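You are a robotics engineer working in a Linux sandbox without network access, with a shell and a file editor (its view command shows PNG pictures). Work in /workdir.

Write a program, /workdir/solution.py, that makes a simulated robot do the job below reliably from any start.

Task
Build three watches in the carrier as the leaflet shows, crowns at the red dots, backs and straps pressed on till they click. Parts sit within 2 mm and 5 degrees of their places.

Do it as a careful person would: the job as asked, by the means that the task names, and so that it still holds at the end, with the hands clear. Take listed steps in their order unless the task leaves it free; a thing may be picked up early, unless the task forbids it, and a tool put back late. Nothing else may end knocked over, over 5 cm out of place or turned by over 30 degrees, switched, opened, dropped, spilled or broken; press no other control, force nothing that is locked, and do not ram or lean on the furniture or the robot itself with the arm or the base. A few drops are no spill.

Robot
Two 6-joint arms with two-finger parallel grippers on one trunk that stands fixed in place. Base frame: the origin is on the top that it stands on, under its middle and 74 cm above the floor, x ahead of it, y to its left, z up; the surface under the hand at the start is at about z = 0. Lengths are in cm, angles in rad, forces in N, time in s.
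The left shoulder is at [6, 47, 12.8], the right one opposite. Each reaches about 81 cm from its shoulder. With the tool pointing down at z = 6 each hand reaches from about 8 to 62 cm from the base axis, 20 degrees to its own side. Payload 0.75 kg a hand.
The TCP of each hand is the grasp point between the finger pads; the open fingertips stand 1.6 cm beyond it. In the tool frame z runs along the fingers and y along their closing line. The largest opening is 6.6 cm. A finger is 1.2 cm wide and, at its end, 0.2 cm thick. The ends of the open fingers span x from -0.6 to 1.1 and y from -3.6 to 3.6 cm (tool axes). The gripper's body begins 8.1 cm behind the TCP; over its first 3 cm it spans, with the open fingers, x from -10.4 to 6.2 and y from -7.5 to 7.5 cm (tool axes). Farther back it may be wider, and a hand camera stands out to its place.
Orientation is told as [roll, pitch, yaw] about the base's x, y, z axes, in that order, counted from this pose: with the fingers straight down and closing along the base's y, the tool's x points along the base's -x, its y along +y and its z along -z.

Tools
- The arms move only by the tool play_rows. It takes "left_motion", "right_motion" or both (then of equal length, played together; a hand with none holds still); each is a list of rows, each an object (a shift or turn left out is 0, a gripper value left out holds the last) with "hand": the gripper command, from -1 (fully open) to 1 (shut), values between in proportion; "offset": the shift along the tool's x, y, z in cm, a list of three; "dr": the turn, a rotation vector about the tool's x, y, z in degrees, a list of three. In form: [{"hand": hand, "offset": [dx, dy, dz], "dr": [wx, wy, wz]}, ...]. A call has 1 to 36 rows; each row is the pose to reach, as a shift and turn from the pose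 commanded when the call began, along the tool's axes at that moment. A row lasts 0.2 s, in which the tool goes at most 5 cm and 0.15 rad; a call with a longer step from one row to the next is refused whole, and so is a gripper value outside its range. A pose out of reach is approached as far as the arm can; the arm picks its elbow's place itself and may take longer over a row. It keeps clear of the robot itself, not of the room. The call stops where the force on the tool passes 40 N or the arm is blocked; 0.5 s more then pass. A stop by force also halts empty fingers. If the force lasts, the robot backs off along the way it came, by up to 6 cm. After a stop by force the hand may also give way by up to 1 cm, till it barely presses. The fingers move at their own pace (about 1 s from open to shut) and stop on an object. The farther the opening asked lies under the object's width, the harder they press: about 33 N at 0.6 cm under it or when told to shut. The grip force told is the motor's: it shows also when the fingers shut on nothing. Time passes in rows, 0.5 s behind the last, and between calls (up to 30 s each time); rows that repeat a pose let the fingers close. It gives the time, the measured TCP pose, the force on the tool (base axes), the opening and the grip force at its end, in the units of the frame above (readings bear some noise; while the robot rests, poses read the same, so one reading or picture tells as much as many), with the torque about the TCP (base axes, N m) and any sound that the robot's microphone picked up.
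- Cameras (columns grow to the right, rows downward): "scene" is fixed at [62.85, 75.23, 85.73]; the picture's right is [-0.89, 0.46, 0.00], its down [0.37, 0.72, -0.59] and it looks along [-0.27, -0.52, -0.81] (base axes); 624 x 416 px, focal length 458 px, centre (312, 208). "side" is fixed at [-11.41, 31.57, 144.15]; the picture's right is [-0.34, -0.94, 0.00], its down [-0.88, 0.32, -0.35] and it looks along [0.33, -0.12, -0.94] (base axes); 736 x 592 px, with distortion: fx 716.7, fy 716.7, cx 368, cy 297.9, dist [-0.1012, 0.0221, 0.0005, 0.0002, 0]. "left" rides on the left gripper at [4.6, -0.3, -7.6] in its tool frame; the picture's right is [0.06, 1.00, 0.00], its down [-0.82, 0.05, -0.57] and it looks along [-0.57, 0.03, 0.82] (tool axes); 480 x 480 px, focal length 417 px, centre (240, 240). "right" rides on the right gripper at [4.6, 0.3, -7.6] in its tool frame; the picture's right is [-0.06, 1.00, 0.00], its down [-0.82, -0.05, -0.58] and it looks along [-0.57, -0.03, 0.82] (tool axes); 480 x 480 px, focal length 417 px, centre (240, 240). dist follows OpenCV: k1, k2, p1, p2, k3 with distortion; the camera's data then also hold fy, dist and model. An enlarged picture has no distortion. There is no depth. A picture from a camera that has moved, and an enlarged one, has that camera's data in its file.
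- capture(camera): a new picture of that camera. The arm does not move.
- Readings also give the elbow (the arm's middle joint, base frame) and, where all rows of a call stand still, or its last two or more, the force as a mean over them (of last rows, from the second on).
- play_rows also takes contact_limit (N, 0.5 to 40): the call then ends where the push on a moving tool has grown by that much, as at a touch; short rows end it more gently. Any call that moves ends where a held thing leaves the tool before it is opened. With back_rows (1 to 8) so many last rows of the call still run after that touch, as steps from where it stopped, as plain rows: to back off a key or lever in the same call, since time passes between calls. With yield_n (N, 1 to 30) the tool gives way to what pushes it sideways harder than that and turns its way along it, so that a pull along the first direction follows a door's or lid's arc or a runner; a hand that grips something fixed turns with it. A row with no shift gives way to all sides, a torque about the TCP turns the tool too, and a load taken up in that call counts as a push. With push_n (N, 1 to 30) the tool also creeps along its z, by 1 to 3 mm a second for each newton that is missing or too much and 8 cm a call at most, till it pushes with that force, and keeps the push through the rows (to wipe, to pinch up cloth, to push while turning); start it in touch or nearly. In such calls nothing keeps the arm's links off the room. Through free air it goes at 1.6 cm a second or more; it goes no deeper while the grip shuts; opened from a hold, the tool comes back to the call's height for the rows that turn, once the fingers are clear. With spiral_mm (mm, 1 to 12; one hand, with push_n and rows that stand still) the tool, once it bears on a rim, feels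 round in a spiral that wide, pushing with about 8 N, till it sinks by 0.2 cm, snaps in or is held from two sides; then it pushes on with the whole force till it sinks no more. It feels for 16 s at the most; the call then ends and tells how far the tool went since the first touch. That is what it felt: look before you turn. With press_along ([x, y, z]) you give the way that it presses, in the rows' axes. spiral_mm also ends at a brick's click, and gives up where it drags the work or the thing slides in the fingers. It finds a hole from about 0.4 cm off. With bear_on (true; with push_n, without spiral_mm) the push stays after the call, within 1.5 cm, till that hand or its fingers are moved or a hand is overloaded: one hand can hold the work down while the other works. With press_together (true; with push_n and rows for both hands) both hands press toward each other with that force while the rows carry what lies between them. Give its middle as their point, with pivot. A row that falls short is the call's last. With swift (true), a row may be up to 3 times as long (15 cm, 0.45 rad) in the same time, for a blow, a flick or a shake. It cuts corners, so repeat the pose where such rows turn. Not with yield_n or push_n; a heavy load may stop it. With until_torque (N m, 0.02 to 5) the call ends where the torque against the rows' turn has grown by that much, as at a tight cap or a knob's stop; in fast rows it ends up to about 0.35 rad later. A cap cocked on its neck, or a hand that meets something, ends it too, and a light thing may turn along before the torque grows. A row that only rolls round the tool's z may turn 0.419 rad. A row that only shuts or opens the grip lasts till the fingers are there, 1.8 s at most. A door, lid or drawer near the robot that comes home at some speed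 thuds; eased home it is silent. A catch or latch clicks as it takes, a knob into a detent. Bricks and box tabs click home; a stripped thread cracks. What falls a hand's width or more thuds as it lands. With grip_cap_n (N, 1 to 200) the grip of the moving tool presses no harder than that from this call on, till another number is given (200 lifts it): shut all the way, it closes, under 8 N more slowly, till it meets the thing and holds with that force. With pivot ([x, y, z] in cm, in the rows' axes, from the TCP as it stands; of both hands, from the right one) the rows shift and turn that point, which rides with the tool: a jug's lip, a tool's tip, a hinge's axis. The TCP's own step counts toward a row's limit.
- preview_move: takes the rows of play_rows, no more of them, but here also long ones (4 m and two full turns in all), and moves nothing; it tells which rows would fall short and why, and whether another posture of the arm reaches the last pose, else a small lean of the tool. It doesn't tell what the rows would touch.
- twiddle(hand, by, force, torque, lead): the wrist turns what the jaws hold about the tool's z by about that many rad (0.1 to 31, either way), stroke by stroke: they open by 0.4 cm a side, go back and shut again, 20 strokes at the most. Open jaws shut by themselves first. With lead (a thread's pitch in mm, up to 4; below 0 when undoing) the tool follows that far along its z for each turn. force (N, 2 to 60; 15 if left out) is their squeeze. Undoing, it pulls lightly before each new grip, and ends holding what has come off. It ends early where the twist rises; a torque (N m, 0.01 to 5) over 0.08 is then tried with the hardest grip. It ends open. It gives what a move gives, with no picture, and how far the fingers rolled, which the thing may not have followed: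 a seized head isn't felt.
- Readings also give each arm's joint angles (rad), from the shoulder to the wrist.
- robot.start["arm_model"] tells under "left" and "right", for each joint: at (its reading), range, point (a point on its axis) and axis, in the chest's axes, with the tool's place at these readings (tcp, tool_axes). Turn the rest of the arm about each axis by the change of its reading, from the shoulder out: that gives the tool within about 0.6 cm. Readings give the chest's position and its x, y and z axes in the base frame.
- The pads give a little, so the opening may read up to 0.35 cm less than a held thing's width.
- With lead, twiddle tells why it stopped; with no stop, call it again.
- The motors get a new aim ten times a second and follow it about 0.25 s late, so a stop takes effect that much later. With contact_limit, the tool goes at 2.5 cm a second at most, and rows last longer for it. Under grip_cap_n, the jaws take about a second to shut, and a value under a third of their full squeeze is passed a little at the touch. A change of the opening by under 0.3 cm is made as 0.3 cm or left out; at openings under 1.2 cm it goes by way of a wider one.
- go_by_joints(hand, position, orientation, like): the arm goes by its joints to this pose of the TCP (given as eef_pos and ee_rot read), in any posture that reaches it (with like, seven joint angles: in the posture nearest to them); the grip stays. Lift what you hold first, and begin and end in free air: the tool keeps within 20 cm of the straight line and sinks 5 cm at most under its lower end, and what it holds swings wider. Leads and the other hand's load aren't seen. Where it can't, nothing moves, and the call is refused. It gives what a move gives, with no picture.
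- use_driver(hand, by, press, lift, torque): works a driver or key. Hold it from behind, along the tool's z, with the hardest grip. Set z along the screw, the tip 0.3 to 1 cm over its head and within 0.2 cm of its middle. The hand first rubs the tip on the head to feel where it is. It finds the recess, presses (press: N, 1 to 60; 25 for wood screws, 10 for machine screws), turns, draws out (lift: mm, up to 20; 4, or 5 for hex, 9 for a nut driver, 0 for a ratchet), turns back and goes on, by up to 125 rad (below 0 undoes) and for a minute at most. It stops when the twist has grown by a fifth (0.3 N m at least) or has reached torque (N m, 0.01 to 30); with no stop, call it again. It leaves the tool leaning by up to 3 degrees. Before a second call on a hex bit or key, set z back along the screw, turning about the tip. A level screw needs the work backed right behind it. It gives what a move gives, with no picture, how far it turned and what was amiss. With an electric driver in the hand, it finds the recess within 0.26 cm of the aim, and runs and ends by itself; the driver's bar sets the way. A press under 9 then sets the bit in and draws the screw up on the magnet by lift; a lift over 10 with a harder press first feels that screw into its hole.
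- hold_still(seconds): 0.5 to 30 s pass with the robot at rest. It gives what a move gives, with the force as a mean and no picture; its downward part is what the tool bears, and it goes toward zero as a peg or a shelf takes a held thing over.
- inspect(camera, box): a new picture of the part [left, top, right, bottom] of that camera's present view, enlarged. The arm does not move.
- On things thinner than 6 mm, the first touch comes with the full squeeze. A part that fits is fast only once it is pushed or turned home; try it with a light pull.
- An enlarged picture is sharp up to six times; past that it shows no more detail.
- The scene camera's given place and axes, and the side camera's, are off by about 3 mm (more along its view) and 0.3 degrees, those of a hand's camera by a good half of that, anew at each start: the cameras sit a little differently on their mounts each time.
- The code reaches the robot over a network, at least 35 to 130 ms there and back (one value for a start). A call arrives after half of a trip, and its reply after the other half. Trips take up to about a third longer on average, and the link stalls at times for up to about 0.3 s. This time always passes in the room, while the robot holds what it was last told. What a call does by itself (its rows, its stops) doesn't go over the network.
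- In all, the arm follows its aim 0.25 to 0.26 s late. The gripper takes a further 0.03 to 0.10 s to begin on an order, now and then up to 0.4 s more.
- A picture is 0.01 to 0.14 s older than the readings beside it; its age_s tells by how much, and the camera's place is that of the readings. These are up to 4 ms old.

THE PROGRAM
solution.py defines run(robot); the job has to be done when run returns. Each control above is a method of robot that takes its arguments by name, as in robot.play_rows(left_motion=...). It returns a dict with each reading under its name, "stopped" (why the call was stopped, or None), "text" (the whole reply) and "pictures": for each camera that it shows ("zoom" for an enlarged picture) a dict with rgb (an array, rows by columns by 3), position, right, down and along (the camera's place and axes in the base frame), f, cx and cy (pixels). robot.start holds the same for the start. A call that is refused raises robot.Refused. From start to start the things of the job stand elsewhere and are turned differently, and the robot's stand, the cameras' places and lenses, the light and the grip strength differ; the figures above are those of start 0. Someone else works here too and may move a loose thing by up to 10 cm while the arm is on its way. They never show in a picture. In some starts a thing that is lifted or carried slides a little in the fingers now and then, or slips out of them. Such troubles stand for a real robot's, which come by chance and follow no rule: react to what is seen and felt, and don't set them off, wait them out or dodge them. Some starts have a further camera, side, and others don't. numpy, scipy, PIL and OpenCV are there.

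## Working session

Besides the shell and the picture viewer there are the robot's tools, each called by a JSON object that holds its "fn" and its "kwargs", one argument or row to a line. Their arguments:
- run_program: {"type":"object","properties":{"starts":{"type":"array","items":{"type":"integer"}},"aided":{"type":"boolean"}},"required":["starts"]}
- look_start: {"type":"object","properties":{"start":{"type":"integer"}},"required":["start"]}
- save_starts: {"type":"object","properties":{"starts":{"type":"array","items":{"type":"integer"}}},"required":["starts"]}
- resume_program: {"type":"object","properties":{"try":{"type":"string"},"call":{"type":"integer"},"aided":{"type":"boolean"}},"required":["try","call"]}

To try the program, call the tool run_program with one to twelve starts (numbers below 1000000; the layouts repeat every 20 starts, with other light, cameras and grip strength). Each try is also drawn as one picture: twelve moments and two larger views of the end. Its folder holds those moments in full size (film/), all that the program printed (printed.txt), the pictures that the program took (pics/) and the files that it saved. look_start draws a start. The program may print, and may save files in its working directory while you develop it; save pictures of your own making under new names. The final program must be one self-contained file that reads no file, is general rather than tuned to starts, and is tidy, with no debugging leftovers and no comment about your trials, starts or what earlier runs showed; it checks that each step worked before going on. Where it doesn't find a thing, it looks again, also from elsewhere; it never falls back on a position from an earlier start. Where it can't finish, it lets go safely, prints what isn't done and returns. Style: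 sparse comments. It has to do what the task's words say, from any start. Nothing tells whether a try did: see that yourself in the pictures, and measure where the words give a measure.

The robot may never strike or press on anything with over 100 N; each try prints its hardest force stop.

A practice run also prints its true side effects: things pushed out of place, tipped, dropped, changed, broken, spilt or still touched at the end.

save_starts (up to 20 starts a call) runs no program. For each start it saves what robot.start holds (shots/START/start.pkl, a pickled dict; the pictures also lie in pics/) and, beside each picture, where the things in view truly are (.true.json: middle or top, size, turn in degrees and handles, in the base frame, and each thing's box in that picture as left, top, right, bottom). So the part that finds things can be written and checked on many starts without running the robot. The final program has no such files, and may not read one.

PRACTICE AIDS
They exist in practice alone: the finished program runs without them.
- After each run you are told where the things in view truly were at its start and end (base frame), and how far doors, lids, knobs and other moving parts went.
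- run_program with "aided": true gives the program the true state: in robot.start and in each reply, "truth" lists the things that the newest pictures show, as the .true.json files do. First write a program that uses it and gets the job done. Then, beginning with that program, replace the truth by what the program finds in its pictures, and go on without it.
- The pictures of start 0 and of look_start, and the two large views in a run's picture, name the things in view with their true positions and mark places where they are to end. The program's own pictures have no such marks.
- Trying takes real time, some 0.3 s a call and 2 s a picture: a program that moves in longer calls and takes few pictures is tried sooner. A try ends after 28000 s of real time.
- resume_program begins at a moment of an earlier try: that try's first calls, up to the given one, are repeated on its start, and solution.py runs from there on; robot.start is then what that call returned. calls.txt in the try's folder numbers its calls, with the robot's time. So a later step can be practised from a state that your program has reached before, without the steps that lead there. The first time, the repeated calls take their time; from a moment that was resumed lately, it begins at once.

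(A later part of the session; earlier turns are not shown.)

```bash
cd /workdir && cat src/e_arm.py src/d_kin.py
```

```text
OPEN = 6.6
STIFFNESS = np.array([215, 215, 215, 27, 27, 27.0])


class Trouble(Exception):
    """A step did not work."""


def lifted(T, height):
    return pose((0, 0, height)) @ T


def upright(x, y, z, yaw=0.0):
    return flat(x, y, z, yaw) @ pose(R=DOWN)


class Arm:
    """One arm. Its hand pose is that of the point between the fingertips, levelled by what its camera has seen."""

    def __init__(self, robot, side):
        self.robot, self.side = robot, side
        self.sign = 1 if side == 'left' else -1
        self.chain = Chain(robot.start, side)
        self.levels, self.carriers, self.mounts = [], [], []
        self.trim = np.zeros((2, 6))
        self.sent = self.held = self.grasp = None
        self.parked = False
        self.take(robot.start)
        self.socket = inv(Picture(robot.start['pictures'][side]).told) @ self.read
        self.mount = self.socket @ TIP

    def take(self, reply):
        self.reply = reply
        self.opening = reply[self.side + '_opening']
        self.note(read_pose(reply, self.side), np.array(reply[self.side + '_joint angles'])[JOINTS])
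        return reply

    def note(self, read, joints):
        q = self.chain.solve(read, joints)
        self.read, self.q = read, joints if q is None else q

    # The readings are off by a tilt that changes slowly from place to place.

    def level(self, at):
        if not self.levels:
            return np.eye(3)
        known = np.array(self.levels)
        weight = 1 / (((known[:, :2] - at[:2]) ** 2).sum(1) + 1) ** 2
        return turn([*(weight @ known[:, 2:] / weight.sum()), 0])

    def learn(self, pic, M):
        """Level the hand by a thing that lies flat, at M in the picture; gives the thing's pose."""
        tip = self.read @ TIP
        up = (tip @ inv(self.mount) @ M)[:3, 2]
        self.levels = [k for k in self.levels if norm(k[:2] - tip[:2, 3]) > 5]
        self.levels.append(np.r_[tip[:2, 3], np.arcsin([up[1], -up[0]])])
        pic.eye = self.hand @ inv(self.mount)
        T = pic.eye @ M
        return flat(*T[:3, 3], yaw_of(T))

    @property
    def hand(self):
        tip = self.read @ TIP
        return pose(tip[:3, 3], self.level(tip[:3, 3]) @ tip[:3, :3])

    def reading_for(self, hand):
        return pose(hand[:3, 3], self.level(hand[:3, 3]).T @ hand[:3, :3]) @ inv(TIP)

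    def carrier(self, near=None):
        """The carrier's pose as this arm saw it from the nearest place."""
        at = (self.hand if near is None else near)[:3, 3]
        return min(self.carriers, key=lambda k: norm(k[0] - at))[1]

    def note_carrier(self, T):
        at = self.hand[:3, 3]
        self.carriers = [k for k in self.carriers if norm(k[0] - at) > 5] + [(at, T)]

    def span(self, T):
        return norm((T[:3, 3] - self.chain.shoulder)[:2])

    def joints_for(self, hand):
        """The joint angles for a hand pose, with the wrist rolled the least from where it is; None if there are none."""
        goal = self.reading_for(hand)
        out = goal[:3, 3] - self.chain.shoulder
        base = -self.sign * np.arctan2(out[1], out[0])
        bend = np.interp(self.span(goal), [15, 35, 50, 58], [0, 1, 2, 3])
        seed = [base, 0.4 * bend - 0.4, 2.5 - 0.6 * bend, 0, 1.0 + 0.2 * bend,
                wrap(base + self.sign * yaw_of(goal @ pose(R=DOWN)))]
        q = self.chain.solve(goal, seed)
        if q is None:
            return None
        q[5] = wrap(q[5])
        return q if (q > self.chain.limits[:, 0] + 0.03).all() and (q < self.chain.limits[:, 1] - 0.03).all() else None

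    def friction(self, q):
        """How far each joint's aim must lead it to slide it down and to slide it up."""
        r = self.span(self.chain.forward(q)[0])
        down = [-2.5, np.interp(r, [20, 33, 45, 57], [-19, -33, -41, -51]), -14, -2, -4, -3]
        up = [3, np.interp(r, [20, 33, 45, 57], [3, -2, -5, -8]), 2, 3, 3, 3]
        return np.array([down, up]) * 1e-3 + self.trim

    def anchor(self):
        """Make the commanded pose a known one; the hand is in free air."""
        goal = lifted(self.read, 1.0)
        self.take(self.robot.go_by_joints(
            hand=self.side, position=goal[:3, 3].tolist(), like=list(self.reply[self.side + '_joint angles']),
            orientation=Rotation.from_matrix(goal[:3, :3] @ DOWN).as_euler('xyz').tolist()))
        self.sent = goal

    def play(self, aims, opening=None, **options):
        """Play rows through the joint aims."""
        rows, last = [], self.sent
        for T in (self.chain.forward(q)[0] for q in aims):
            step = apart(last, T)
            count = int(max(norm(step[:3]) / 4.8, norm(step[3:]) / 0.145)) + 1
            for k in range(1, count + 1):
                rows.append(pose(last[:3, 3] + step[:3] * k / count, turn(step[3:] * k / count) @ last[:3, :3]))
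            last = T
        for k in range(0, len(rows), 36):
            motion = [step_of(inv(self.sent) @ T) for T in rows[k:k + 36]]
            self.sent = rows[k:k + 36][-1]
            self.send(motion, opening, **options)
            if self.reply['stopped']:
                self.sent = None
                break
        return self.reply

    def send(self, steps, opening=None, **options):
        rows = [{'offset': [float(v) for v in s[:3]], 'dr': np.degrees(s[3:]).tolist()} for s in steps]
        if opening is not None:
            rows[0]['hand'] = float(np.clip(1 - opening / 3.3, -1, 1))
        return self.take(self.robot.play_rows(**{self.side + '_motion': rows}, **options))

    def fingers(self, opening, **options):
        self.send([np.zeros(6)] * 2, opening, **options)

    def follow(self, path, opening=None):
        """Run through the joint angles of path, with the aims led against sag and friction."""
        path = np.vstack([self.q, path])
        lead = np.clip(np.diff(path, axis=0) / 3e-4, -1, 1)
        bands = np.array([self.friction(q) for q in path[1:]])
        aims = path[1:] + bands.mean(1) + lead * (bands[:, 1] - bands[:, 0]) / 2
        self.play([aims[0] - path[1] + path[0], *aims, aims[-1], path[-1] + bands[-1].mean(0)], opening)
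        if self.sent is None:
            raise Trouble('the %s arm was stopped: %s' % (self.side, self.reply['stopped']))
        return lead[-1]

    def travel(self, goal, height=7.0, opening=None):
        """Go up to height, across and down to the hand pose goal."""
        end = self.joints_for(goal)
        if end is None:
            raise Trouble('the %s arm cannot reach %s' % (self.side, np.round(goal[:3, 3])))
        if self.sent is None:
            self.anchor()
        self.parked = False
        here, there = self.read[:3, 3], self.reading_for(goal)[:3, 3]
        up, down = max(0, height - self.hand[2, 3]), max(0, height - goal[2, 3])
        count = int(max(norm(there - here) / 3.0, abs(end[5] - self.q[5]) / 0.1)) + 3
        across = (1 - np.cos(np.linspace(0, np.pi, count + 1)[1:])) / 4 + np.linspace(0, 0.5, count + 1)[1:]
        plan = [(0, up * s) for s in np.linspace(0, 1, int(np.ceil(up / 2.5)) + 1)[1:]]
        plan += [(s, up + (down - up) * s) for s in across]
        plan += [(1, down * s) for s in np.linspace(1, 0, int(np.ceil(down / 2)) + 1)[1:]]
        path, keep = [], min(self.span(self.read), self.span(goal), 22)
        for s, rise in plan:
            q = self.q + s * (end - self.q)
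            T = pose(here + s * (there - here) + [0, 0, rise], self.chain.forward(q)[0][:3, :3])
            out = (T[:3, 3] - self.chain.shoulder) * [1, 1, 0]
            T[:3, 3] += unit(out) * max(0, keep - norm(out))
            found = self.chain.solve(T, q)
            path.append(np.clip(q if found is None else found, *(self.chain.limits + [0.02, -0.02]).T))
        self.follow(path, opening)
        if norm(self.hand[:3, 3] - goal[:3, 3]) > 2.5:
            self.sent = None
            raise Trouble('the %s arm fell short' % self.side)

    def step(self, goal, learn=True):
        """One straight move to the hand pose goal. The elbow, which is coarse, is spared where a slight lean will do."""
        target = self.reading_for(goal)
        T, J = self.chain.forward(self.q)
        miss = apart(self.read @ TIP, target @ TIP)
        J[:3] += np.cross(J[3:].T, T[:3, :3] @ TIP[:3, 3]).T
        use, weight = [0, 1, 4, 5], np.array([1, 1, 1, 0.3, 0.3, 4])
        change = np.zeros(6)
        change[use] = np.linalg.lstsq(J[:, use] * weight[:, None], miss * weight, rcond=None)[0]
        if norm(miss[:3]) > 0.6 or norm((J @ change - miss)[3:]) > 0.016:
            q = self.chain.solve(target, self.q)
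            if q is None:
                raise Trouble('the %s arm cannot reach' % self.side)
            change = q - self.q
        change *= np.abs(change) * np.maximum(norm(J[:3], axis=0), 3) > [0.02, 0.04, 0.02, 0.02, 0.02, 0.02]
        count = int(max(norm(miss[:3]) / 1.0, norm(miss[3:]) / 0.06)) + 1
        end = self.q + change
        lead = self.follow([self.q + change * k / count for k in range(1, count + 1)])
        if learn:
            short = np.clip(end - self.q, -0.005, 0.005)
            self.trim += short * np.where(np.outer([-1, 1], lead) > 0, 0.25, 0.06 * (lead != 0))
            self.trim = np.clip(self.trim, -0.008, 0.008)

    def settle(self, goal, across=0.15, height=0.2, tries=3, learn=True):
        for k in range(tries + 1):
            miss = apart(self.hand, goal)
            if norm(miss[:2]) < across and abs(miss[2]) < height and norm(miss[3:]) < 0.02:
                return True
            if k < tries:
                self.step(goal, learn)
        return False

    def press(self):
        """Press straight down on what lies under the fingertips, harder until it clicks; says whether it did."""
        J = self.chain.forward(self.q)[1]
        give = 0.01 * J[:3].T @ self.level(self.hand[:3, 3]).T @ [0, 0, -1.0] / STIFFNESS
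        rest = self.q + self.friction(self.q).mean(0)
        last = 0
        for force in (12, 17, 22, 27, 32, 37, 42):
            reply = self.play([rest + give * f for f in [*np.arange(last, force, 3)[1:], force, force, force]])
            last, heard = force, re.search('heard:.*(snap|click)', reply['text'])
            if heard or self.sent is None or reply[self.side + '_contact_force'][2] > 31:
                break
        if self.sent is not None:
            self.play([rest + give * last * s for s in (0.75, 0.5, 0.25, 0, 0)])
        return bool(heard)

    def look(self):
        pic = Picture(self.robot.capture(camera=self.side)['pictures'][self.side])
        self.note(pic.told @ self.socket, self.q)
        if len(self.mounts) < 3 and self.opening > 6.4:
            told = self.socket @ TIP
            found = max((fit(pic, finger_shape(OPEN), told @ pose((0, 0, z)), [0.3] * 3 + [0.003] * 3, slide=25,
                             reach=16, fingers=True) for z in (-0.3, 0.3)), key=lambda f: f.count)
            if found.share > 0.75:
                self.mounts.append(step_of(inv(told) @ found.M))
                self.mount = told @ step_pose(np.median(self.mounts, 0))
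        pic.eye = self.hand @ inv(self.mount)
        pic.blocked = [(finger_shape(self.opening, 8), self.mount)]
        return pic

    def enlarge(self, pic, at, size):
        """An enlarged picture, size cm wide, round the point at of pic's camera."""
        half = int(np.clip(size / 2 * pic.f / at[2], 42, 200))
        u, v = np.clip(np.round(pic.project(at)), half, pic.size - half).astype(int).tolist()
        reply = self.robot.inspect(camera=self.side, box=[u - half, v - half, u + half, v + half])
        zoom = Picture(reply['pictures']['zoom'])
        zoom.eye, zoom.blocked = pic.eye, pic.blocked
        return zoom


# ---------------------------------------------------------------- arms

JOINTS = [0, 1, 3, 4, 5, 6]
TIP = pose((0.25, 0, 1.6))


def read_pose(reply, side):
    return pose(reply[side + '_eef_pos'], Rotation.from_euler('xyz', reply[side + '_ee_rot']).as_matrix() @ DOWN)


def apart(A, B):
    """The shift and turn (base axes) that lead from pose A to pose B."""
    return np.r_[B[:3, 3] - A[:3, 3], turn_of(B[:3, :3] @ A[:3, :3].T)]


class Chain:
    def __init__(self, start, side):
        model = start['arm_model'][side]
        chest = pose(start['chest position'], np.array(start['chest axes']).T)
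        self.at = np.array(model['at'])[JOINTS]
        self.limits = np.array(model['range'])[JOINTS]
        self.points = apply(chest, np.array(model['point'])[JOINTS])
        self.axes = unit(np.array(model['axis'])[JOINTS]) @ chest[:3, :3].T
        u, _, vt = np.linalg.svd(np.array(model['tool_axes']).T)
        self.tool = chest @ pose(model['tcp'], u @ vt)
        self.shoulder = self.points[1]

    def forward(self, q):
        T, points, axes = np.eye(4), [], []
        for point, axis, R in zip(self.points, self.axes, turn(self.axes * (q - self.at)[:, None])):
            points.append(apply(T, point))
            axes.append(T[:3, :3] @ axis)
            T = T @ pose(point - R @ point, R)
        T = T @ self.tool
        return T, np.c_[np.cross(axes, T[:3, 3] - np.array(points)), axes].T

    def solve(self, goal, q):
        """The joint angles near q that give goal, or None."""
        q = np.array(q, float)
        scale = np.array([1, 1, 1, 20, 20, 20.0])
        for _ in range(40):
            T, J = self.forward(q)
            miss, J = apart(T, goal) * scale, J * scale[:, None]
            if norm(miss) < 1e-4:
                return q
            dq = np.linalg.solve(J.T @ J + 0.05 * np.eye(6), J.T @ miss)
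            q += dq * min(1, 0.4 / np.abs(dq).max())
        return None
```

```bash
cd /workdir && cat src/a_geom.py src/b_view.py
```

```text
import re
from functools import lru_cache

import cv2
import numpy as np
from scipy.spatial.transform import Rotation

inv = np.linalg.inv
norm = np.linalg.norm
DOWN = np.diag([-1.0, 1.0, -1.0])


# ---------------------------------------------------------------- poses (4 x 4, cm)

def pose(p=(0, 0, 0), R=None):
    T = np.eye(4)
    T[:3, 3] = p
    if R is not None:
        T[:3, :3] = R
    return T


def turn(w):
    return Rotation.from_rotvec(w).as_matrix()


def turn_of(R):
    return Rotation.from_matrix(R[:3, :3]).as_rotvec()


def flat(x=0.0, y=0.0, z=0.0, yaw=0.0):
    return pose((x, y, z), turn([0, 0, yaw]))


def step_pose(v):
    return pose(v[:3], turn(v[3:]))


def step_of(T):
    return np.r_[T[:3, 3], turn_of(T)]


def yaw_of(T):
    return np.arctan2(T[1, 0] - T[0, 1], T[0, 0] + T[1, 1])


def wrap(a):
    return (a + np.pi) % (2 * np.pi) - np.pi


def apply(T, X):
    return np.asarray(X, float) @ T[:3, :3].T + T[:3, 3]


def unit(v):
    return v / np.maximum(norm(v, axis=-1, keepdims=True), 1e-9)


# ---------------------------------------------------------------- shapes

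def rect(x0, x1, y0, y1):
    return np.array([[x0, y0], [x1, y0], [x1, y1], [x0, y1]], float)


def rounded(a, b, r, n=4, at=(0, 0)):
    ang = np.linspace(0, np.pi / 2, n + 1)
    return np.array([[sx * (a - r) + r * np.cos(t + k * np.pi / 2), sy * (b - r) + r * np.sin(t + k * np.pi / 2)]
                     for k, (sx, sy) in enumerate([(1, 1), (-1, 1), (-1, -1), (1, -1)]) for t in ang]) + at


def disc(x, y, r, n=12):
    ang = np.arange(n) * 2 * np.pi / n
    return np.c_[x + r * np.cos(ang), y + r * np.sin(ang)]


def raised(outline, z):
    return np.c_[outline, np.full(len(outline), z)]


class Shape:
    """A union of convex solids, each with a material."""

    def __init__(self):
        self.solids, self.edges = [], []

    def loft(self, rings, material, sharp=True):
        rings = np.array(rings, float)
        middle = rings.mean((0, 1))
        nxt = np.roll(rings, -1, 1)
        sides = unit(np.cross(nxt[1:] - rings[:-1], rings[1:] - nxt[:-1]))
        mids = (rings[1:] + rings[:-1] + nxt[1:] + nxt[:-1]) / 4
        sides *= np.sign(((mids - middle) * sides).sum(-1, keepdims=True))
        caps = unit(np.cross(rings[[0, -1]] - middle, nxt[[0, -1]] - middle).sum(1))
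        caps *= np.sign(((rings[[0, -1]].mean(1) - middle) * caps).sum(-1, keepdims=True))
        normals = np.vstack([sides.reshape(-1, 3), caps])
        on = np.vstack([mids.reshape(-1, 3), rings[[0, -1]].mean(1)])
        self.solids.append((normals, (normals * on).sum(1), rings.reshape(-1, 3), material))
        if sharp:
            n = rings.shape[1]
            faces = np.concatenate([np.tile(caps[0], (1, n, 1)), sides, np.tile(caps[1], (1, n, 1))])
            self.edges.append(np.stack([rings, nxt, faces[:-1], faces[1:]], 2).reshape(-1, 4, 3))
            self.edges.append(np.stack([rings[:-1], rings[1:], np.roll(sides, 1, 1), sides], 2).reshape(-1, 4, 3))
        return self

    def prism(self, outline, z0, z1, material, sharp=True):
        return self.loft([raised(outline, z0), raised(outline, z1)], material, sharp)

    def label(self, outline, z, material):
        self.prism(outline, z - 0.01, z + 0.003, material)
        self.edges[-2:] = [self.edges[-2][len(outline):]]
        return self

    def ring(self, section, material):
        """A closed wall; section holds, for each corner of its cross-section, the outline that it follows."""
        section = np.array(section).transpose(1, 0, 2)
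        for a, b in zip(section, np.roll(section, -1, 0)):
            self.loft([a, b], material)
            self.edges[-2:] = [self.edges[-1]]
        return self

    def lines(self):
        return np.concatenate(self.edges)


# ---------------------------------------------------------------- fitting shapes to pictures

PAINT = {'mat': (60, 110, 150), 'plate': (92, 95, 104), 'tray': (135, 135, 142), 'gold': (212, 172, 98),
         'dot': (205, 35, 40), 'black': (38, 38, 41), 'white': (228, 226, 222), 'pink': (242, 152, 175),
         'screen': (150, 150, 156), 'flex': (225, 145, 30), 'pcb': (150, 28, 42), 'steel': (185, 183, 186),
         'tape': (205, 168, 15), 'lens': (25, 26, 30), 'green': (60, 180, 90), 'diode': (140, 148, 170),
         'foil': (185, 183, 186), 'mirror': (100, 100, 104), 'finger': (40, 40, 44), 'other': (205, 205, 210)}
MATERIALS = list(PAINT)
COLOURS = np.array(list(PAINT.values()), float)
TAPE, FOIL, MIRROR, FINGER, OTHER = map(MATERIALS.index, ('tape', 'foil', 'mirror', 'finger', 'other'))


class Picture:
    def __init__(self, data):
        self.rgb = np.asarray(data['rgb'])[..., :3].astype(np.float32)
        self.f = float(data['f'])
        self.centre = np.array([data['cx'], data['cy']], float) - 0.5
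        self.size = np.array(self.rgb.shape[1::-1])
        u, _, vt = np.linalg.svd(np.array([data['right'], data['down'], data['along']], float).T)
        self.told = pose(data['position'], u @ vt)
        self.cache = {}

    def project(self, Y):
        return Y[..., :2] / np.maximum(Y[..., 2:], 0.5) * self.f + self.centre

    def rays(self, uv):
        uv = np.asarray(uv, float)
        return np.concatenate([(uv - self.centre) / self.f, np.ones(uv.shape[:-1] + (1,))], -1)

    def inside(self, uv, margin=0):
        return ((uv >= margin) & (uv <= self.size - 1 - margin)).all(-1)

    def smooth(self, sigma):
        if sigma not in self.cache:
            self.cache[sigma] = cv2.GaussianBlur(self.rgb, (0, 0), sigma)
        return self.cache[sigma]

    def sample(self, uv, sigma=0.8):
        grid = uv.reshape(len(uv), -1, 2).astype(np.float32)
        got = cv2.remap(self.smooth(sigma), grid, None, cv2.INTER_LINEAR, borderMode=cv2.BORDER_REPLICATE)
        return got.reshape(uv.shape[:-1] + (3,))


def cast(pic, scene, uv, ground):
    """What the pixels uv see of scene, a list of (shape, pose in the camera): depth, material, normal, index."""
    rays = pic.rays(uv)
    depth = np.full(len(uv), 1e4)
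    material = np.full(len(uv), MATERIALS.index(ground))
    normal = np.tile(scene[0][1][:3, 2], (len(uv), 1))
    owner = np.full(len(uv), -1)
    for index, (shape, M) in enumerate(scene):
        eye = -M[:3, :3].T @ M[:3, 3]
        dirs = rays @ M[:3, :3]
        for normals, offsets, corners, name in shape.solids:
            Y = apply(M, corners)
            if Y[:, 2].min() > 0.5:
                box = pic.project(Y)
                near = np.flatnonzero(((uv >= box.min(0)) & (uv <= box.max(0))).all(1))
            else:
                near = np.arange(len(uv))
            if not len(near):
                continue
            slope = dirs[near] @ normals.T
            t = (offsets - normals @ eye) / np.where(np.abs(slope) < 1e-9, 1e-9, slope)
            enter = np.where(slope < 0, t, -1e9)
            first = enter.max(1)
            hit = (first < np.where(slope < 0, 1e9, t).min(1)) & (first > 0) & (first < depth[near])
            at = near[hit]
            depth[at], material[at], owner[at] = first[hit], MATERIALS.index(name), index
            normal[at] = normals[enter[hit].argmax(1)] @ M[:3, :3].T
    return depth, material, normal, owner


class Marks:
    """Points on the edges of scene[0] that the picture should show, with the change of colour across them."""

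    def __init__(self, pic, scene, ground, creases=False, fingers=False):
        shape, M = scene[0]
        E = shape.lines()
        eye = -M[:3, :3].T @ M[:3, 3]
        facing = (((eye - E[:, 0])[:, None] * E[:, 2:]).sum(-1) > 0).any(1)
        A, B = apply(M, E[:, 0]), apply(M, E[:, 1])
        length = norm(pic.project(A) - pic.project(B), axis=1)
        gap = np.clip(length[facing].sum() / 400, 3, 6)
        count = np.where(facing & (length > 2.5) & (np.maximum(A[:, 2], B[:, 2]) > 2),
                         np.clip(np.round(length / gap), 1, 150), 0).astype(int)
        edge = np.repeat(np.arange(len(E)), count)
        t = (np.arange(len(edge)) - np.repeat(np.cumsum(count) - count, count) + 0.5) / count[edge]
        Y = A[edge] + t[:, None] * (B - A)[edge]
        keep = pic.inside(pic.project(Y), 4) & (Y[:, 2] > 2)
        edge, t, Y = edge[keep], t[keep], Y[keep]
        uv = pic.project(Y)
        along = unit(pic.project(Y + 0.01 * unit(B - A)[edge]) - uv)
        across = along[:, ::-1] * [1, -1]
        wide = 4 + pic.f / 140
        probes = [uv + k * across for k in (-0.3, 0.3, -2.0, 2.0, -wide, wide)]
        depth, material, normal, owner = (a.reshape((6, len(uv)) + a.shape[1:])
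                                          for a in cast(pic, scene, np.concatenate(probes), ground))
        slack = 0.02 + 3 * Y[:, 2] / pic.f
        keep = (depth[:2].min(0) > Y[:, 2] - slack) & (owner[:2] == 0).any(0) & (material[:4] != OTHER).all(0)
        if not fingers:
            keep &= (material != FINGER).all(0)
        crease = material[0] == material[1]
        bent = ((normal[0] * normal[1]).sum(1) < 0.8) | (np.abs(depth[0] - depth[1]) > 0.15)
        colours = COLOURS[material[2:4]]
        change = colours[1] - colours[0]
        crease |= norm(change, axis=1) < 22
        # The light on a steep face is unknown, so there only the change of hue counts.
        steep = normal[2:4] @ M[:3, 2] < 0.7
        own = unit(np.where(steep[0][:, None], colours[0], colours[1]))
        hue = change - own * (change * own).sum(1, keepdims=True)
        by_hue = steep.any(0) & (norm(hue, axis=1) > 30) & (not fingers)
        change = np.where(by_hue[:, None], hue, change)
        keep &= (~crease | (bent & creases)) & (material[0] == material[2]) & (material[1] == material[3])
        self.edge, self.t, self.crease = edge[keep], t[keep], crease[keep]
        self.X = (E[edge, 0] + t[:, None] * (E[edge, 1] - E[edge, 0]))[keep]
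        self.across, self.along = across[keep], along[keep]
        self.change = np.where(self.crease[:, None], 3 ** -0.5, unit(change[keep]))
        shiny = np.isin(material[2:4], (FOIL, MIRROR)).any(0) & (material[2:4] != TAPE).all(0)
        self.weight = np.where(shiny & (pic.f > 600), 0.15, np.where(by_hue, 0.4, 1.0))[keep]

    def strength(self, slope):
        """How well the colour slopes (mark, ..., rgb) match."""
        extra = (slice(None),) + (None,) * (slope.ndim - 2)
        s = (slope * self.change[extra]).sum(-1)
        return np.where(self.crease[extra], 0.6 * np.abs(s), s)

    def seek(self, pic, M, reach):
        """The best edge within reach px of each mark: its place and its strength."""
        uv = pic.project(apply(M, self.X))
        sigma = 0.8 if reach < 6 else 1.4
        k = np.arange(-np.ceil(reach) - 2, np.ceil(reach) + 2.1, 1.0)
        line = uv[:, None] + k[None, :, None] * self.across[:, None]
        profile = sum(pic.sample(line + s * self.along[:, None], sigma) for s in (-2, 0, 2)) / 3
        s = self.strength((profile[:, 2:] - profile[:, :-2]) / 2)
        left, mid, right, k = s[:, :-2], s[:, 1:-1], s[:, 2:], k[2:-2]
        peak = (mid >= left) & (mid > right) & (mid > 0)
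        best = np.where(peak, mid * np.exp(-0.5 * (k / (0.8 * reach)) ** 2), 0).argmax(1)
        i = np.arange(len(uv)), best
        shift = k[best] + 0.5 * (left[i] - right[i]) / np.minimum(left[i] - 2 * mid[i] + right[i], -1e-6) * peak[i]
        found = uv + shift[:, None] * self.across
        return found, np.where(peak[i] & pic.inside(found, 2), mid[i] * sigma / 0.8, 0)

    def slide(self, pic, M, reach):
        """The shift in the picture, up to reach px, at which the marks match best, and that match."""
        pick = np.arange(0, len(self.X), len(self.X) // 250 + 1)
        uv = pic.project(apply(M, self.X))
        best, score = np.zeros(2), 0.0
        while True:
            pitch = max(1.5, reach / 14)
            sigma = round(max(1.0, 0.6 * pitch), 1)
            k = np.arange(-np.ceil(reach / pitch), np.ceil(reach / pitch) + 0.1) * pitch
            shifts = best + np.stack(np.meshgrid(k, k), -1).reshape(-1, 2)
            at, n = uv[pick, None] + shifts, sigma * self.across[pick, None]
            s = ((pic.sample(at + n, sigma) - pic.sample(at - n, sigma)) * self.change[pick, None]).sum(-1)
            s = np.tanh(np.where(self.crease[pick, None], 0.3 * np.abs(s), s) / 45) * pic.inside(at)
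            total = s.mean(0)
            best, score = shifts[total.argmax()], total.max()
            if pitch <= 2.5:
                return best, score
            reach = 2.5 * pitch


def jacobian(pic, M, X, across):
    """How far each mark moves across its edge for a step of the shape in its own axes."""
    Y = apply(M, X)
    g = np.c_[across, -(across * Y[:, :2]).sum(1) / Y[:, 2]] * (pic.f / Y[:, 2:]) @ M[:3, :3]
    return np.c_[g, np.cross(X, g)]


class Fit:
    def __init__(self, M, share=0.0, count=0, spread=None, error=9.0):
        self.M, self.share, self.count, self.error = M, share, count, error
        self.spread = np.eye(6) if spread is None else spread


def fit(pic, shape, M0, doubt, others=(), ground='mat', slide=0, reach=8, creases=False, fingers=False):
    """Fit the pose of shape in the camera, from the guess M0 with the given doubts (own axes, cm and rad)."""
    M = M0.copy()
    prior = np.diag(1 / np.asarray(doubt, float) ** 2) if np.ndim(doubt) == 1 else inv(doubt)

    def look(crease):
        return Marks(pic, [(shape, M)] + list(others), ground, creases=crease, fingers=fingers)

    marks = look(False)
    if len(marks.X) < 8:
        return Fit(M0)
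    if slide:
        shift, _ = marks.slide(pic, M, slide)
        M[:2, 3] += shift * apply(M, marks.X)[:, 2].mean() / pic.f
    reaches = [r for r in (16, 11, 8, 5.5, 4, 3, 2.5, 2.5) if r <= reach]
    for k, r in enumerate(reaches):
        if (k == 0 and slide) or r in (8, 4) or (creases and r == 3):
            marks = look(creases and r <= 3)
            if len(marks.X) < 8:
                return Fit(M0)
        found, strength = marks.seek(pic, M, r)
        trust = np.clip((strength - 1.0) / 6, 0, 1) * marks.weight
        for _ in range(3):
            miss = ((found - pic.project(apply(M, marks.X))) * marks.across).sum(1)
            J = jacobian(pic, M, marks.X, marks.across)
            w = trust / (1 + (miss / (0.3 * r)) ** 2) ** 2 / (0.6 * r) ** 2
            H = J.T @ (J * w[:, None]) + prior
            M = M @ step_pose(np.linalg.solve(H, J.T @ (w * miss) - prior @ step_of(inv(M0) @ M)))
    good = (np.abs(miss) < 1.5) & (strength > 2)
    sure = ~marks.crease
    result = Fit(M, np.average(good[sure], weights=marks.weight[sure]) if sure.any() else 0.0, int(good.sum()), inv(H),
                 float(np.sqrt((miss[good] ** 2).mean())) if good.any() else 9.0)
    result.marks, result.good, result.found = marks, good, found
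    return result
```

```bash
cd /workdir && cat src/c_parts.py src/c_search.py
```

```text
# ---------------------------------------------------------------- the things (own axes: x to the crown, z up)

TINTS = ('black', 'white', 'pink')
LANES = (-8.0, 0.0, 8.0)
CORNERS = ((1, 1), (1, -1), (-1, 1), (-1, -1))
PLATE = -0.37


def nest_shape(tint, x=0.0, s=None):
    s = (s or Shape()).prism(rect(x - 2.297, x + 2.297, -3.555, 3.555), PLATE, 0, 'gold')
    s.label(rect(x - 1.39, x + 1.39, -1.196, 1.196), 0, tint).label(disc(x + 2.9, 0, 0.326), PLATE, 'dot')
    for y in (5.536, -4.925, -8.015):
        s.prism(rect(x - 0.794, x + 0.794, y - 0.3, y + 0.3), PLATE, 0.645, 'gold')
    for k in CORNERS:
        s.prism(rect(2.08, 2.305, 1.095, 1.905) * k + [x, 0], 0, 0.375, 'gold')
        s.prism(rect(1.195, 1.905, 3.28, 3.507) * k + [x, 0], 0, 0.375, 'gold')
    return s


def carrier_shape(tints):
    s = Shape().prism(rect(-12.48, 12.48, -12.58, 14.8), PLATE - 1.02, PLATE, 'plate')
    for x, tint in zip(LANES, tints):
        nest_shape(tint, x, s).prism(rect(x - 0.794, x + 0.794, 11.435, 12.035), PLATE, 0.645, 'gold')
        s.label(rect(x - 1.42, x + 1.42, 12.99, 14.64), PLATE, tint)
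    return s


def case_shape(tint):
    def wall(inset, z):
        return raised(rounded(1.953 - inset, 2.302 - inset, 0.795 - inset), z)
    s = Shape().ring([wall(0, 0.24), wall(0, 0.99), wall(0.04, 1.05), wall(0.21, 1.05), wall(0.314, 0.94),
                      wall(0.314, 0.24)], tint)
    s.prism(rounded(1.85, 2.2, 0.7), 0.25, 0.295, tint, False)
    s.label(rect(-1.293, 1.293, -1.645, 1.645), 0.295, 'screen').label(rect(-0.3, 0.897, -1.248, -0.35), 0.3, 'flex')
    for k in CORNERS:
        s.prism(rect(1.16, 1.488, 2.15, 3.158) * k, 0.13, 0.94, tint)
    for k in CORNERS[:2]:
        s.prism(rect(-1.17, 1.17, 2.2, 3.105) * k, 0.16, 0.323, tint)
    s.loft([np.c_[np.full(12, x), disc(0, 0.635, 0.3)] for x in (1.93, 2.17)], 'other', False)
    return s.prism(np.array([[-1.7, 1.215], [-0.865, 2.05], [-1.55, 1.9]]), 0.29, 0.745, 'gold')


def board_shape(_=None):
    def wall(inset, z):
        return raised(rounded(1.3 - inset, 1.5 - inset, 0.25 - inset, 2, (0, -0.35)), z)
    a, b, c, k = 1.588, 1.93, 0.298, 0.797
    outline = [[a, c - b], [a, b - c], [a - c, b], [k - a, b], [-a, b - k], [-a, c - b], [c - a, -b], [a - c, -b]]
    s = Shape().prism(np.array(outline), 0, 0.1, 'pcb')
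    s.ring([wall(0, 0.1), wall(0, 0.36), wall(0.045, 0.42), wall(0.1, 0.42), wall(0.2, 0.3), wall(0.2, 0.1)], 'black')
    s.prism(rect(-1.2, 1.2, -1.75, 1.05), 0.1, 0.12, 'black', False)
    for y in -0.9 + 0.39 * np.arange(6):
        s.label(rect(1.372, 1.56, y - 0.12, y + 0.12), 0.1, 'gold')
    plug = rect(-0.595, 1.0, 1.24, 1.795)
    return s.prism(plug, 0.1, 0.315, 'black', False).label(plug, 0.315, 'steel')


def cell_shape(_=None):
    top = rect(-1.045, 1.045, -1.251, 1.251)
    s = Shape().prism(top, 0.03, 0.35, 'mirror', False).label(top, 0.35, 'foil')
    return s.label(rect(-0.966, 0.966, 0.79, 1.184), 0.4, 'tape')


def back_shape(tint):
    s = Shape().prism(rounded(1.9, 2.25, 0.745), 0.256, 0.385, tint)
    s.loft([raised(disc(0, 0, 1.245, 24), 0.385), raised(disc(0, 0, 1.146, 24), 0.6)], 'lens')
    for k in (-0.4, 0.4):
        s.label(rect(-0.114, 0.114, -0.114, 0.114) + [k, 0], 0.6, 'green')
        s.label(rect(-0.114, 0.114, -0.114, 0.114) + [0, k], 0.6, 'diode')
    return s


def holed_shape(tint):
    s = Shape().prism(rect(-1.09, 1.09, 0, 0.7), 0, 0.595, tint)
    s.prism(np.vstack([rounded(1.1, 11.9, 0.895)[:10], [[-1.1, 0.65], [1.1, 0.65]]]), 0.34, 0.6, tint)
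    for k in range(8):
        s.label(rect(-0.189, 0.189, -0.088, 0.088) + [0, 5.606 + 0.701 * k], 0.6, 'tray' if tint == 'black' else 'black')
    return s


def buckle_shape(tint):
    s = Shape().prism(rect(-1.09, 1.09, -0.7, 0), 0, 0.595, tint)
    s.prism(rect(-1.1, 1.1, -7.72, -0.65), 0.34, 0.6, tint).prism(rect(-1.27, 1.27, -7.05, -6.37), 0.2, 0.8, tint)
    for x in (-1.25, 0, 1.25):
        s.prism(rect(x - 0.1, x + 0.1, -9.0, -7.5), 0.37, 0.57, 'other', False)
    return s.prism(rect(-1.25, 1.25, -9.1, -8.9), 0.37, 0.57, 'other', False)


def finger_shape(opening, length=5.636):
    """Both fingers, from the point midway between their ends, in the tool's axes."""
    s = Shape()
    tip = rect(-0.505, 0.505, 0.002, 0.153)
    root = tip + (rect(-2.39, 1.685, 0.506, 2.484) - tip) * length / 5.636
    for k in CORNERS[:2]:
        s.loft([raised((tip + [0, opening / 2]) * k, 0), raised((root + [0, opening / 2]) * k, -length)], 'finger')
    return s


@lru_cache(None)
def shape_of(kind, tint=None):
    return {'carrier': carrier_shape, 'nest': nest_shape, 'case': case_shape, 'board': board_shape, 'cell': cell_shape,
            'back': back_shape, 'buckle': buckle_shape, 'holed': holed_shape}[kind](tint)


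# ---------------------------------------------------------------- finding things in a picture

GRAIN = 4.0
SLANT = np.radians(33)
SIGNS = {'nest': ('gold', 'round'), 'case': ('flex', 'screen'), 'board': ('pcb', 'black'), 'cell': ('tape', 'foil'),
         'back': ('green', 'lens')}


def tints_of(kind):
    return (None,) if kind in ('board', 'cell') else TINTS


@lru_cache(None)
def bounds(kind):
    corners = np.vstack([solid[2] for solid in shape_of(kind, tints_of(kind)[-1]).solids])
    return np.array([corners.min(0), corners.max(0)])


@lru_cache(None)
def pattern(kind, yaw):
    """The materials that a map of the ground shows round a thing's middle; -1 where it is not."""
    half = int(norm(np.ptp(bounds(kind), axis=0)) / 2 * GRAIN) + 4
    k = np.arange(-2 * half - 0.5, 2 * half + 1) / (2 * GRAIN)
    grid = np.stack(np.meshgrid(k, k, [0.0], indexing='ij'), -1).reshape(-1, 3)
    along = np.array([np.sin(SLANT), 0, -np.cos(SLANT)])
    pic = Picture({'rgb': np.zeros((1, 1, 3)), 'f': 1e3, 'cx': 0, 'cy': 0, 'position': -100 * along,
                   'right': [0, 1, 0], 'down': np.cross(along, [0, 1, 0]), 'along': along})
    M = inv(pic.told) @ flat(yaw=yaw) @ pose(-bounds(kind).mean(0))
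    uv = pic.project(apply(inv(pic.told), grid))
    _, material, _, owner = cast(pic, [(shape_of(kind, tints_of(kind)[-1]), M)], uv, 'mat')
    return np.where(owner < 0, -1, material).reshape(len(k), len(k))


def ground_map(pic, z):
    """The picture laid flat at height z, with the hidden parts filled in smoothly, and the map's pose."""
    height = pic.eye[2, 3] - z
    corner = flat(*pic.eye[:2, 3], z, np.arctan2(pic.eye[1, 2], pic.eye[0, 2])) @ pose((-1, -0.95 * height, 0))
    grid = np.stack(np.meshgrid(np.arange(0, 1.75 * height, 1 / GRAIN), np.arange(0, 1.9 * height, 1 / GRAIN), [0.0],
                                indexing='ij'), -1)[:, :, 0]
    uv = pic.project(apply(inv(pic.eye) @ corner, grid))
    seen = pic.inside(uv) & (cast(pic, pic.blocked, uv.reshape(-1, 2), 'mat')[3] < 0).reshape(uv.shape[:2])
    seen = cv2.erode(seen.astype(np.float32), np.ones((3, 3)))[..., None]
    image = pic.sample(uv, round(float(np.clip(0.3 * pic.f / (1.3 * height * GRAIN), 0.7, 2.5)), 1)) * seen
    fill = cv2.GaussianBlur(image, (0, 0), 6) / (cv2.GaussianBlur(seen, (0, 0), 6)[..., None] + 1e-4)
    return image + fill * (1 - seen), seen[..., 0], corner


def candidates(pic, kind, ground, z, heading, most=7):
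    """The tints and poses at which the colours of a thing standing at height z correlate best with the picture."""
    image, seen, corner = ground_map(pic, z + bounds(kind)[:, 2].mean())
    planes = [np.ascontiguousarray(image[..., c]) - 128 for c in range(3)]
    square = sum(p * p for p in planes)
    count = 60 if np.ptp(bounds(kind)[:, 1]) > 8 else 30
    yaws = [yaw for yaw in np.arange(count) * 2 * np.pi / count
            if heading is None or abs(wrap(yaw + yaw_of(corner) - heading)) < 0.9]
    scores = []
    for yaw in yaws:
        material = pattern(kind, yaw)
        size = (len(material) // 2,) * 2
        weight = cv2.dilate((material >= 0).astype(np.float32), disc_kernel(4))
        weight = cv2.resize(weight, size, interpolation=cv2.INTER_AREA)
        weight /= weight.sum()
        variance = cv2.filter2D(square, -1, weight) - sum(cv2.filter2D(p, -1, weight) ** 2 for p in planes)
        spread = np.sqrt(np.maximum(variance, 0) + 60) / (cv2.filter2D(seen, -1, weight) ** 2 + 1e-3)
        for tint in tints_of(kind):
            colours = np.vstack([COLOURS, PAINT[ground]]).astype(np.float32)
            colours[MATERIALS.index('pink')] = PAINT[tint or 'pink']
            wanted = cv2.resize(colours[material], size, interpolation=cv2.INTER_AREA)
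            wanted -= (wanted * weight[..., None]).sum((0, 1))
            wanted *= weight[..., None] / np.sqrt((wanted ** 2 * weight[..., None]).sum())
            scores.append(sum(cv2.filter2D(p, -1, wanted[..., c]) for c, p in enumerate(planes)) / spread)
    scores = np.array(scores)
    best = scores.max(0)
    peaks = np.argwhere((best == cv2.dilate(best, disc_kernel(6))) & (best > 0.3))
    for i, j in sorted(peaks, key=lambda at: -best[at[0], at[1]])[:most]:
        yaw, tint = divmod(scores[:, i, j].argmax(), len(tints_of(kind)))
        yield tints_of(kind)[tint], corner @ flat(i / GRAIN, j / GRAIN, 0, yaws[yaw])


def disc_kernel(r):
    return cv2.getStructuringElement(cv2.MORPH_ELLIPSE, (2 * r + 1, 2 * r + 1))


class Likeness:
    """Compares the picture with scene[0]: the part of it in view, the median colour on each material and round it,
    and how much of the picture's variance these colours explain."""

    def __init__(self, pic, scene):
        shape, M = scene[0]
        Y = apply(M, np.vstack([solid[2] for solid in shape.solids]))
        box, margin = pic.project(Y), 0.6 * pic.f / max(Y[:, 2].mean(), 5)
        low, high = np.clip([box.min(0) - margin, box.max(0) + margin], -pic.size, 2 * pic.size)
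        pitch = max(0.7, np.sqrt(np.prod(high - low) / 6000))
        uv = np.stack(np.meshgrid(*(np.arange(a, b + pitch, pitch) for a, b in zip(low, high))), -1)
        _, material, _, owner = cast(pic, scene[:1], uv.reshape(-1, 2), 'mat')
        material, own = material.reshape(uv.shape[:2]), owner.reshape(uv.shape[:2]) == 0
        clear = (cast(pic, scene, uv.reshape(-1, 2), 'mat')[3] <= 0).reshape(own.shape) & pic.inside(uv)
        near = (cv2.dilate(own.astype(np.uint8), disc_kernel(int(margin / pitch) + 1)) > 0) & clear
        self.shown = (own & clear).sum() / max(own.sum(), 1)
        rgb = pic.sample(uv)
        parts = {name: near & own & (material == k) for k, name in enumerate(MATERIALS)}
        parts['round'] = near & ~own
        self.colours = {name: np.median(rgb[at], 0) for name, at in parts.items() if at.sum() > 3}
        self.rosy = {name: np.percentile(rgb[parts[name]] @ [0.5, -1, 0.5], 70) for name in self.colours}
        self.match = 0.0
        if len(self.colours) > 1:
            drawn = rgb.copy()
            for name, colour in self.colours.items():
                drawn[parts[name]] = colour
            drawn = cv2.GaussianBlur(drawn, (0, 0), 1.0 / pitch)
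            self.match = 1 - ((drawn - rgb)[near] ** 2).sum() / (rgb[near].var(0).sum() * near.sum() + 1)

    def tint(self, name):
        if name not in self.colours or 'round' not in self.colours:
            return None
        if self.rosy[name] > 17:
            return 'pink'
        return 'white' if self.colours[name].sum() > self.colours['round'].sum() else 'black'

    def signed(self, kind):
        """Whether the thing's telltale colour is there."""
        a, b = SIGNS[kind]
        if a not in self.colours or b not in self.colours:
            return False
        seen, wanted = self.colours[a] - self.colours[b], np.subtract(PAINT[a], PAINT.get(b, 0))
        seen, wanted = seen - seen.mean(), unit(wanted - wanted.mean())
        return seen @ wanted > max(14, 0.8 * norm(seen))


def strap_length_fits(pic, kind, M, colours, tint):
    """Whether the strap's colour runs the whole length of this kind of strap, and no farther."""
    def off(y):
        at = np.stack(np.meshgrid([-0.7, -0.45, 0.45, 0.7], y + np.linspace(-0.4, 0.4, 5), [0.6]), -1).reshape(-1, 3)
        return np.mean(norm(pic.sample(pic.project(apply(M, at))) - colours[tint], axis=1))
    inside, beyond = ((0.7, 3, 5, 7, 9, 10.8), (-1.6, 13)) if kind == 'holed' else ((-0.7, -2.5, -4, -5.5), (1.2, -8.6))
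    worst, least = max(map(off, inside)), min(map(off, beyond))
    if DEBUG: DEBUG.note = '%.0f %.0f' % (worst, least)
    return least > max(1.2 * worst, 27)


def detect(pic, kind, ground, z, heading=None):
    """The things of a kind that the picture shows in full, each as (tint, pose, match); heading is about their yaw."""
    found = []
    middle = pose(bounds(kind).mean(0))

    def attempt(tint, at):
        f = fit(pic, shape_of(kind, tint), inv(pic.eye) @ at @ inv(middle), [1, 1, 1, 0.05, 0.05, 0.15],
                pic.blocked, ground, slide=0.9 * pic.f / norm((at - pic.eye)[:3, 3]), reach=5.5)
        return f, Likeness(pic, [(shape_of(kind, tint), f.M)] + pic.blocked)

    for tint, at in candidates(pic, kind, ground, z, heading):
        if any(norm((T @ middle - at)[:2, 3]) < 2 for _, T, _ in found):
            continue
        flips = (0, np.pi) if heading is None else (0,)
        f, like = max((attempt(tint, at @ flat(yaw=yaw)) for yaw in flips), key=lambda pair: pair[1].match)
        if tint and like.tint(tint) not in (tint, None):
            tint = like.tint(tint)
            f, like = attempt(tint, pic.eye @ f.M @ middle)
        T = pic.eye @ f.M
        ok = (like.shown > 0.85 and like.match > 0.3 and f.share > (0.5 if kind in ('board', 'case') else 0.73) and abs(T[2, 3] - z) < 5 and T[2, 2] > 0.95
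              and like.tint(tint) == tint
              and (like.signed(kind) if kind in SIGNS else strap_length_fits(pic, kind, f.M, like.colours, tint)))
        if DEBUG: DEBUG(kind, tint, ok, f, like, pic)
        if ok:
            found.append((tint, T, like.match))
    return found
DEBUG=None
```

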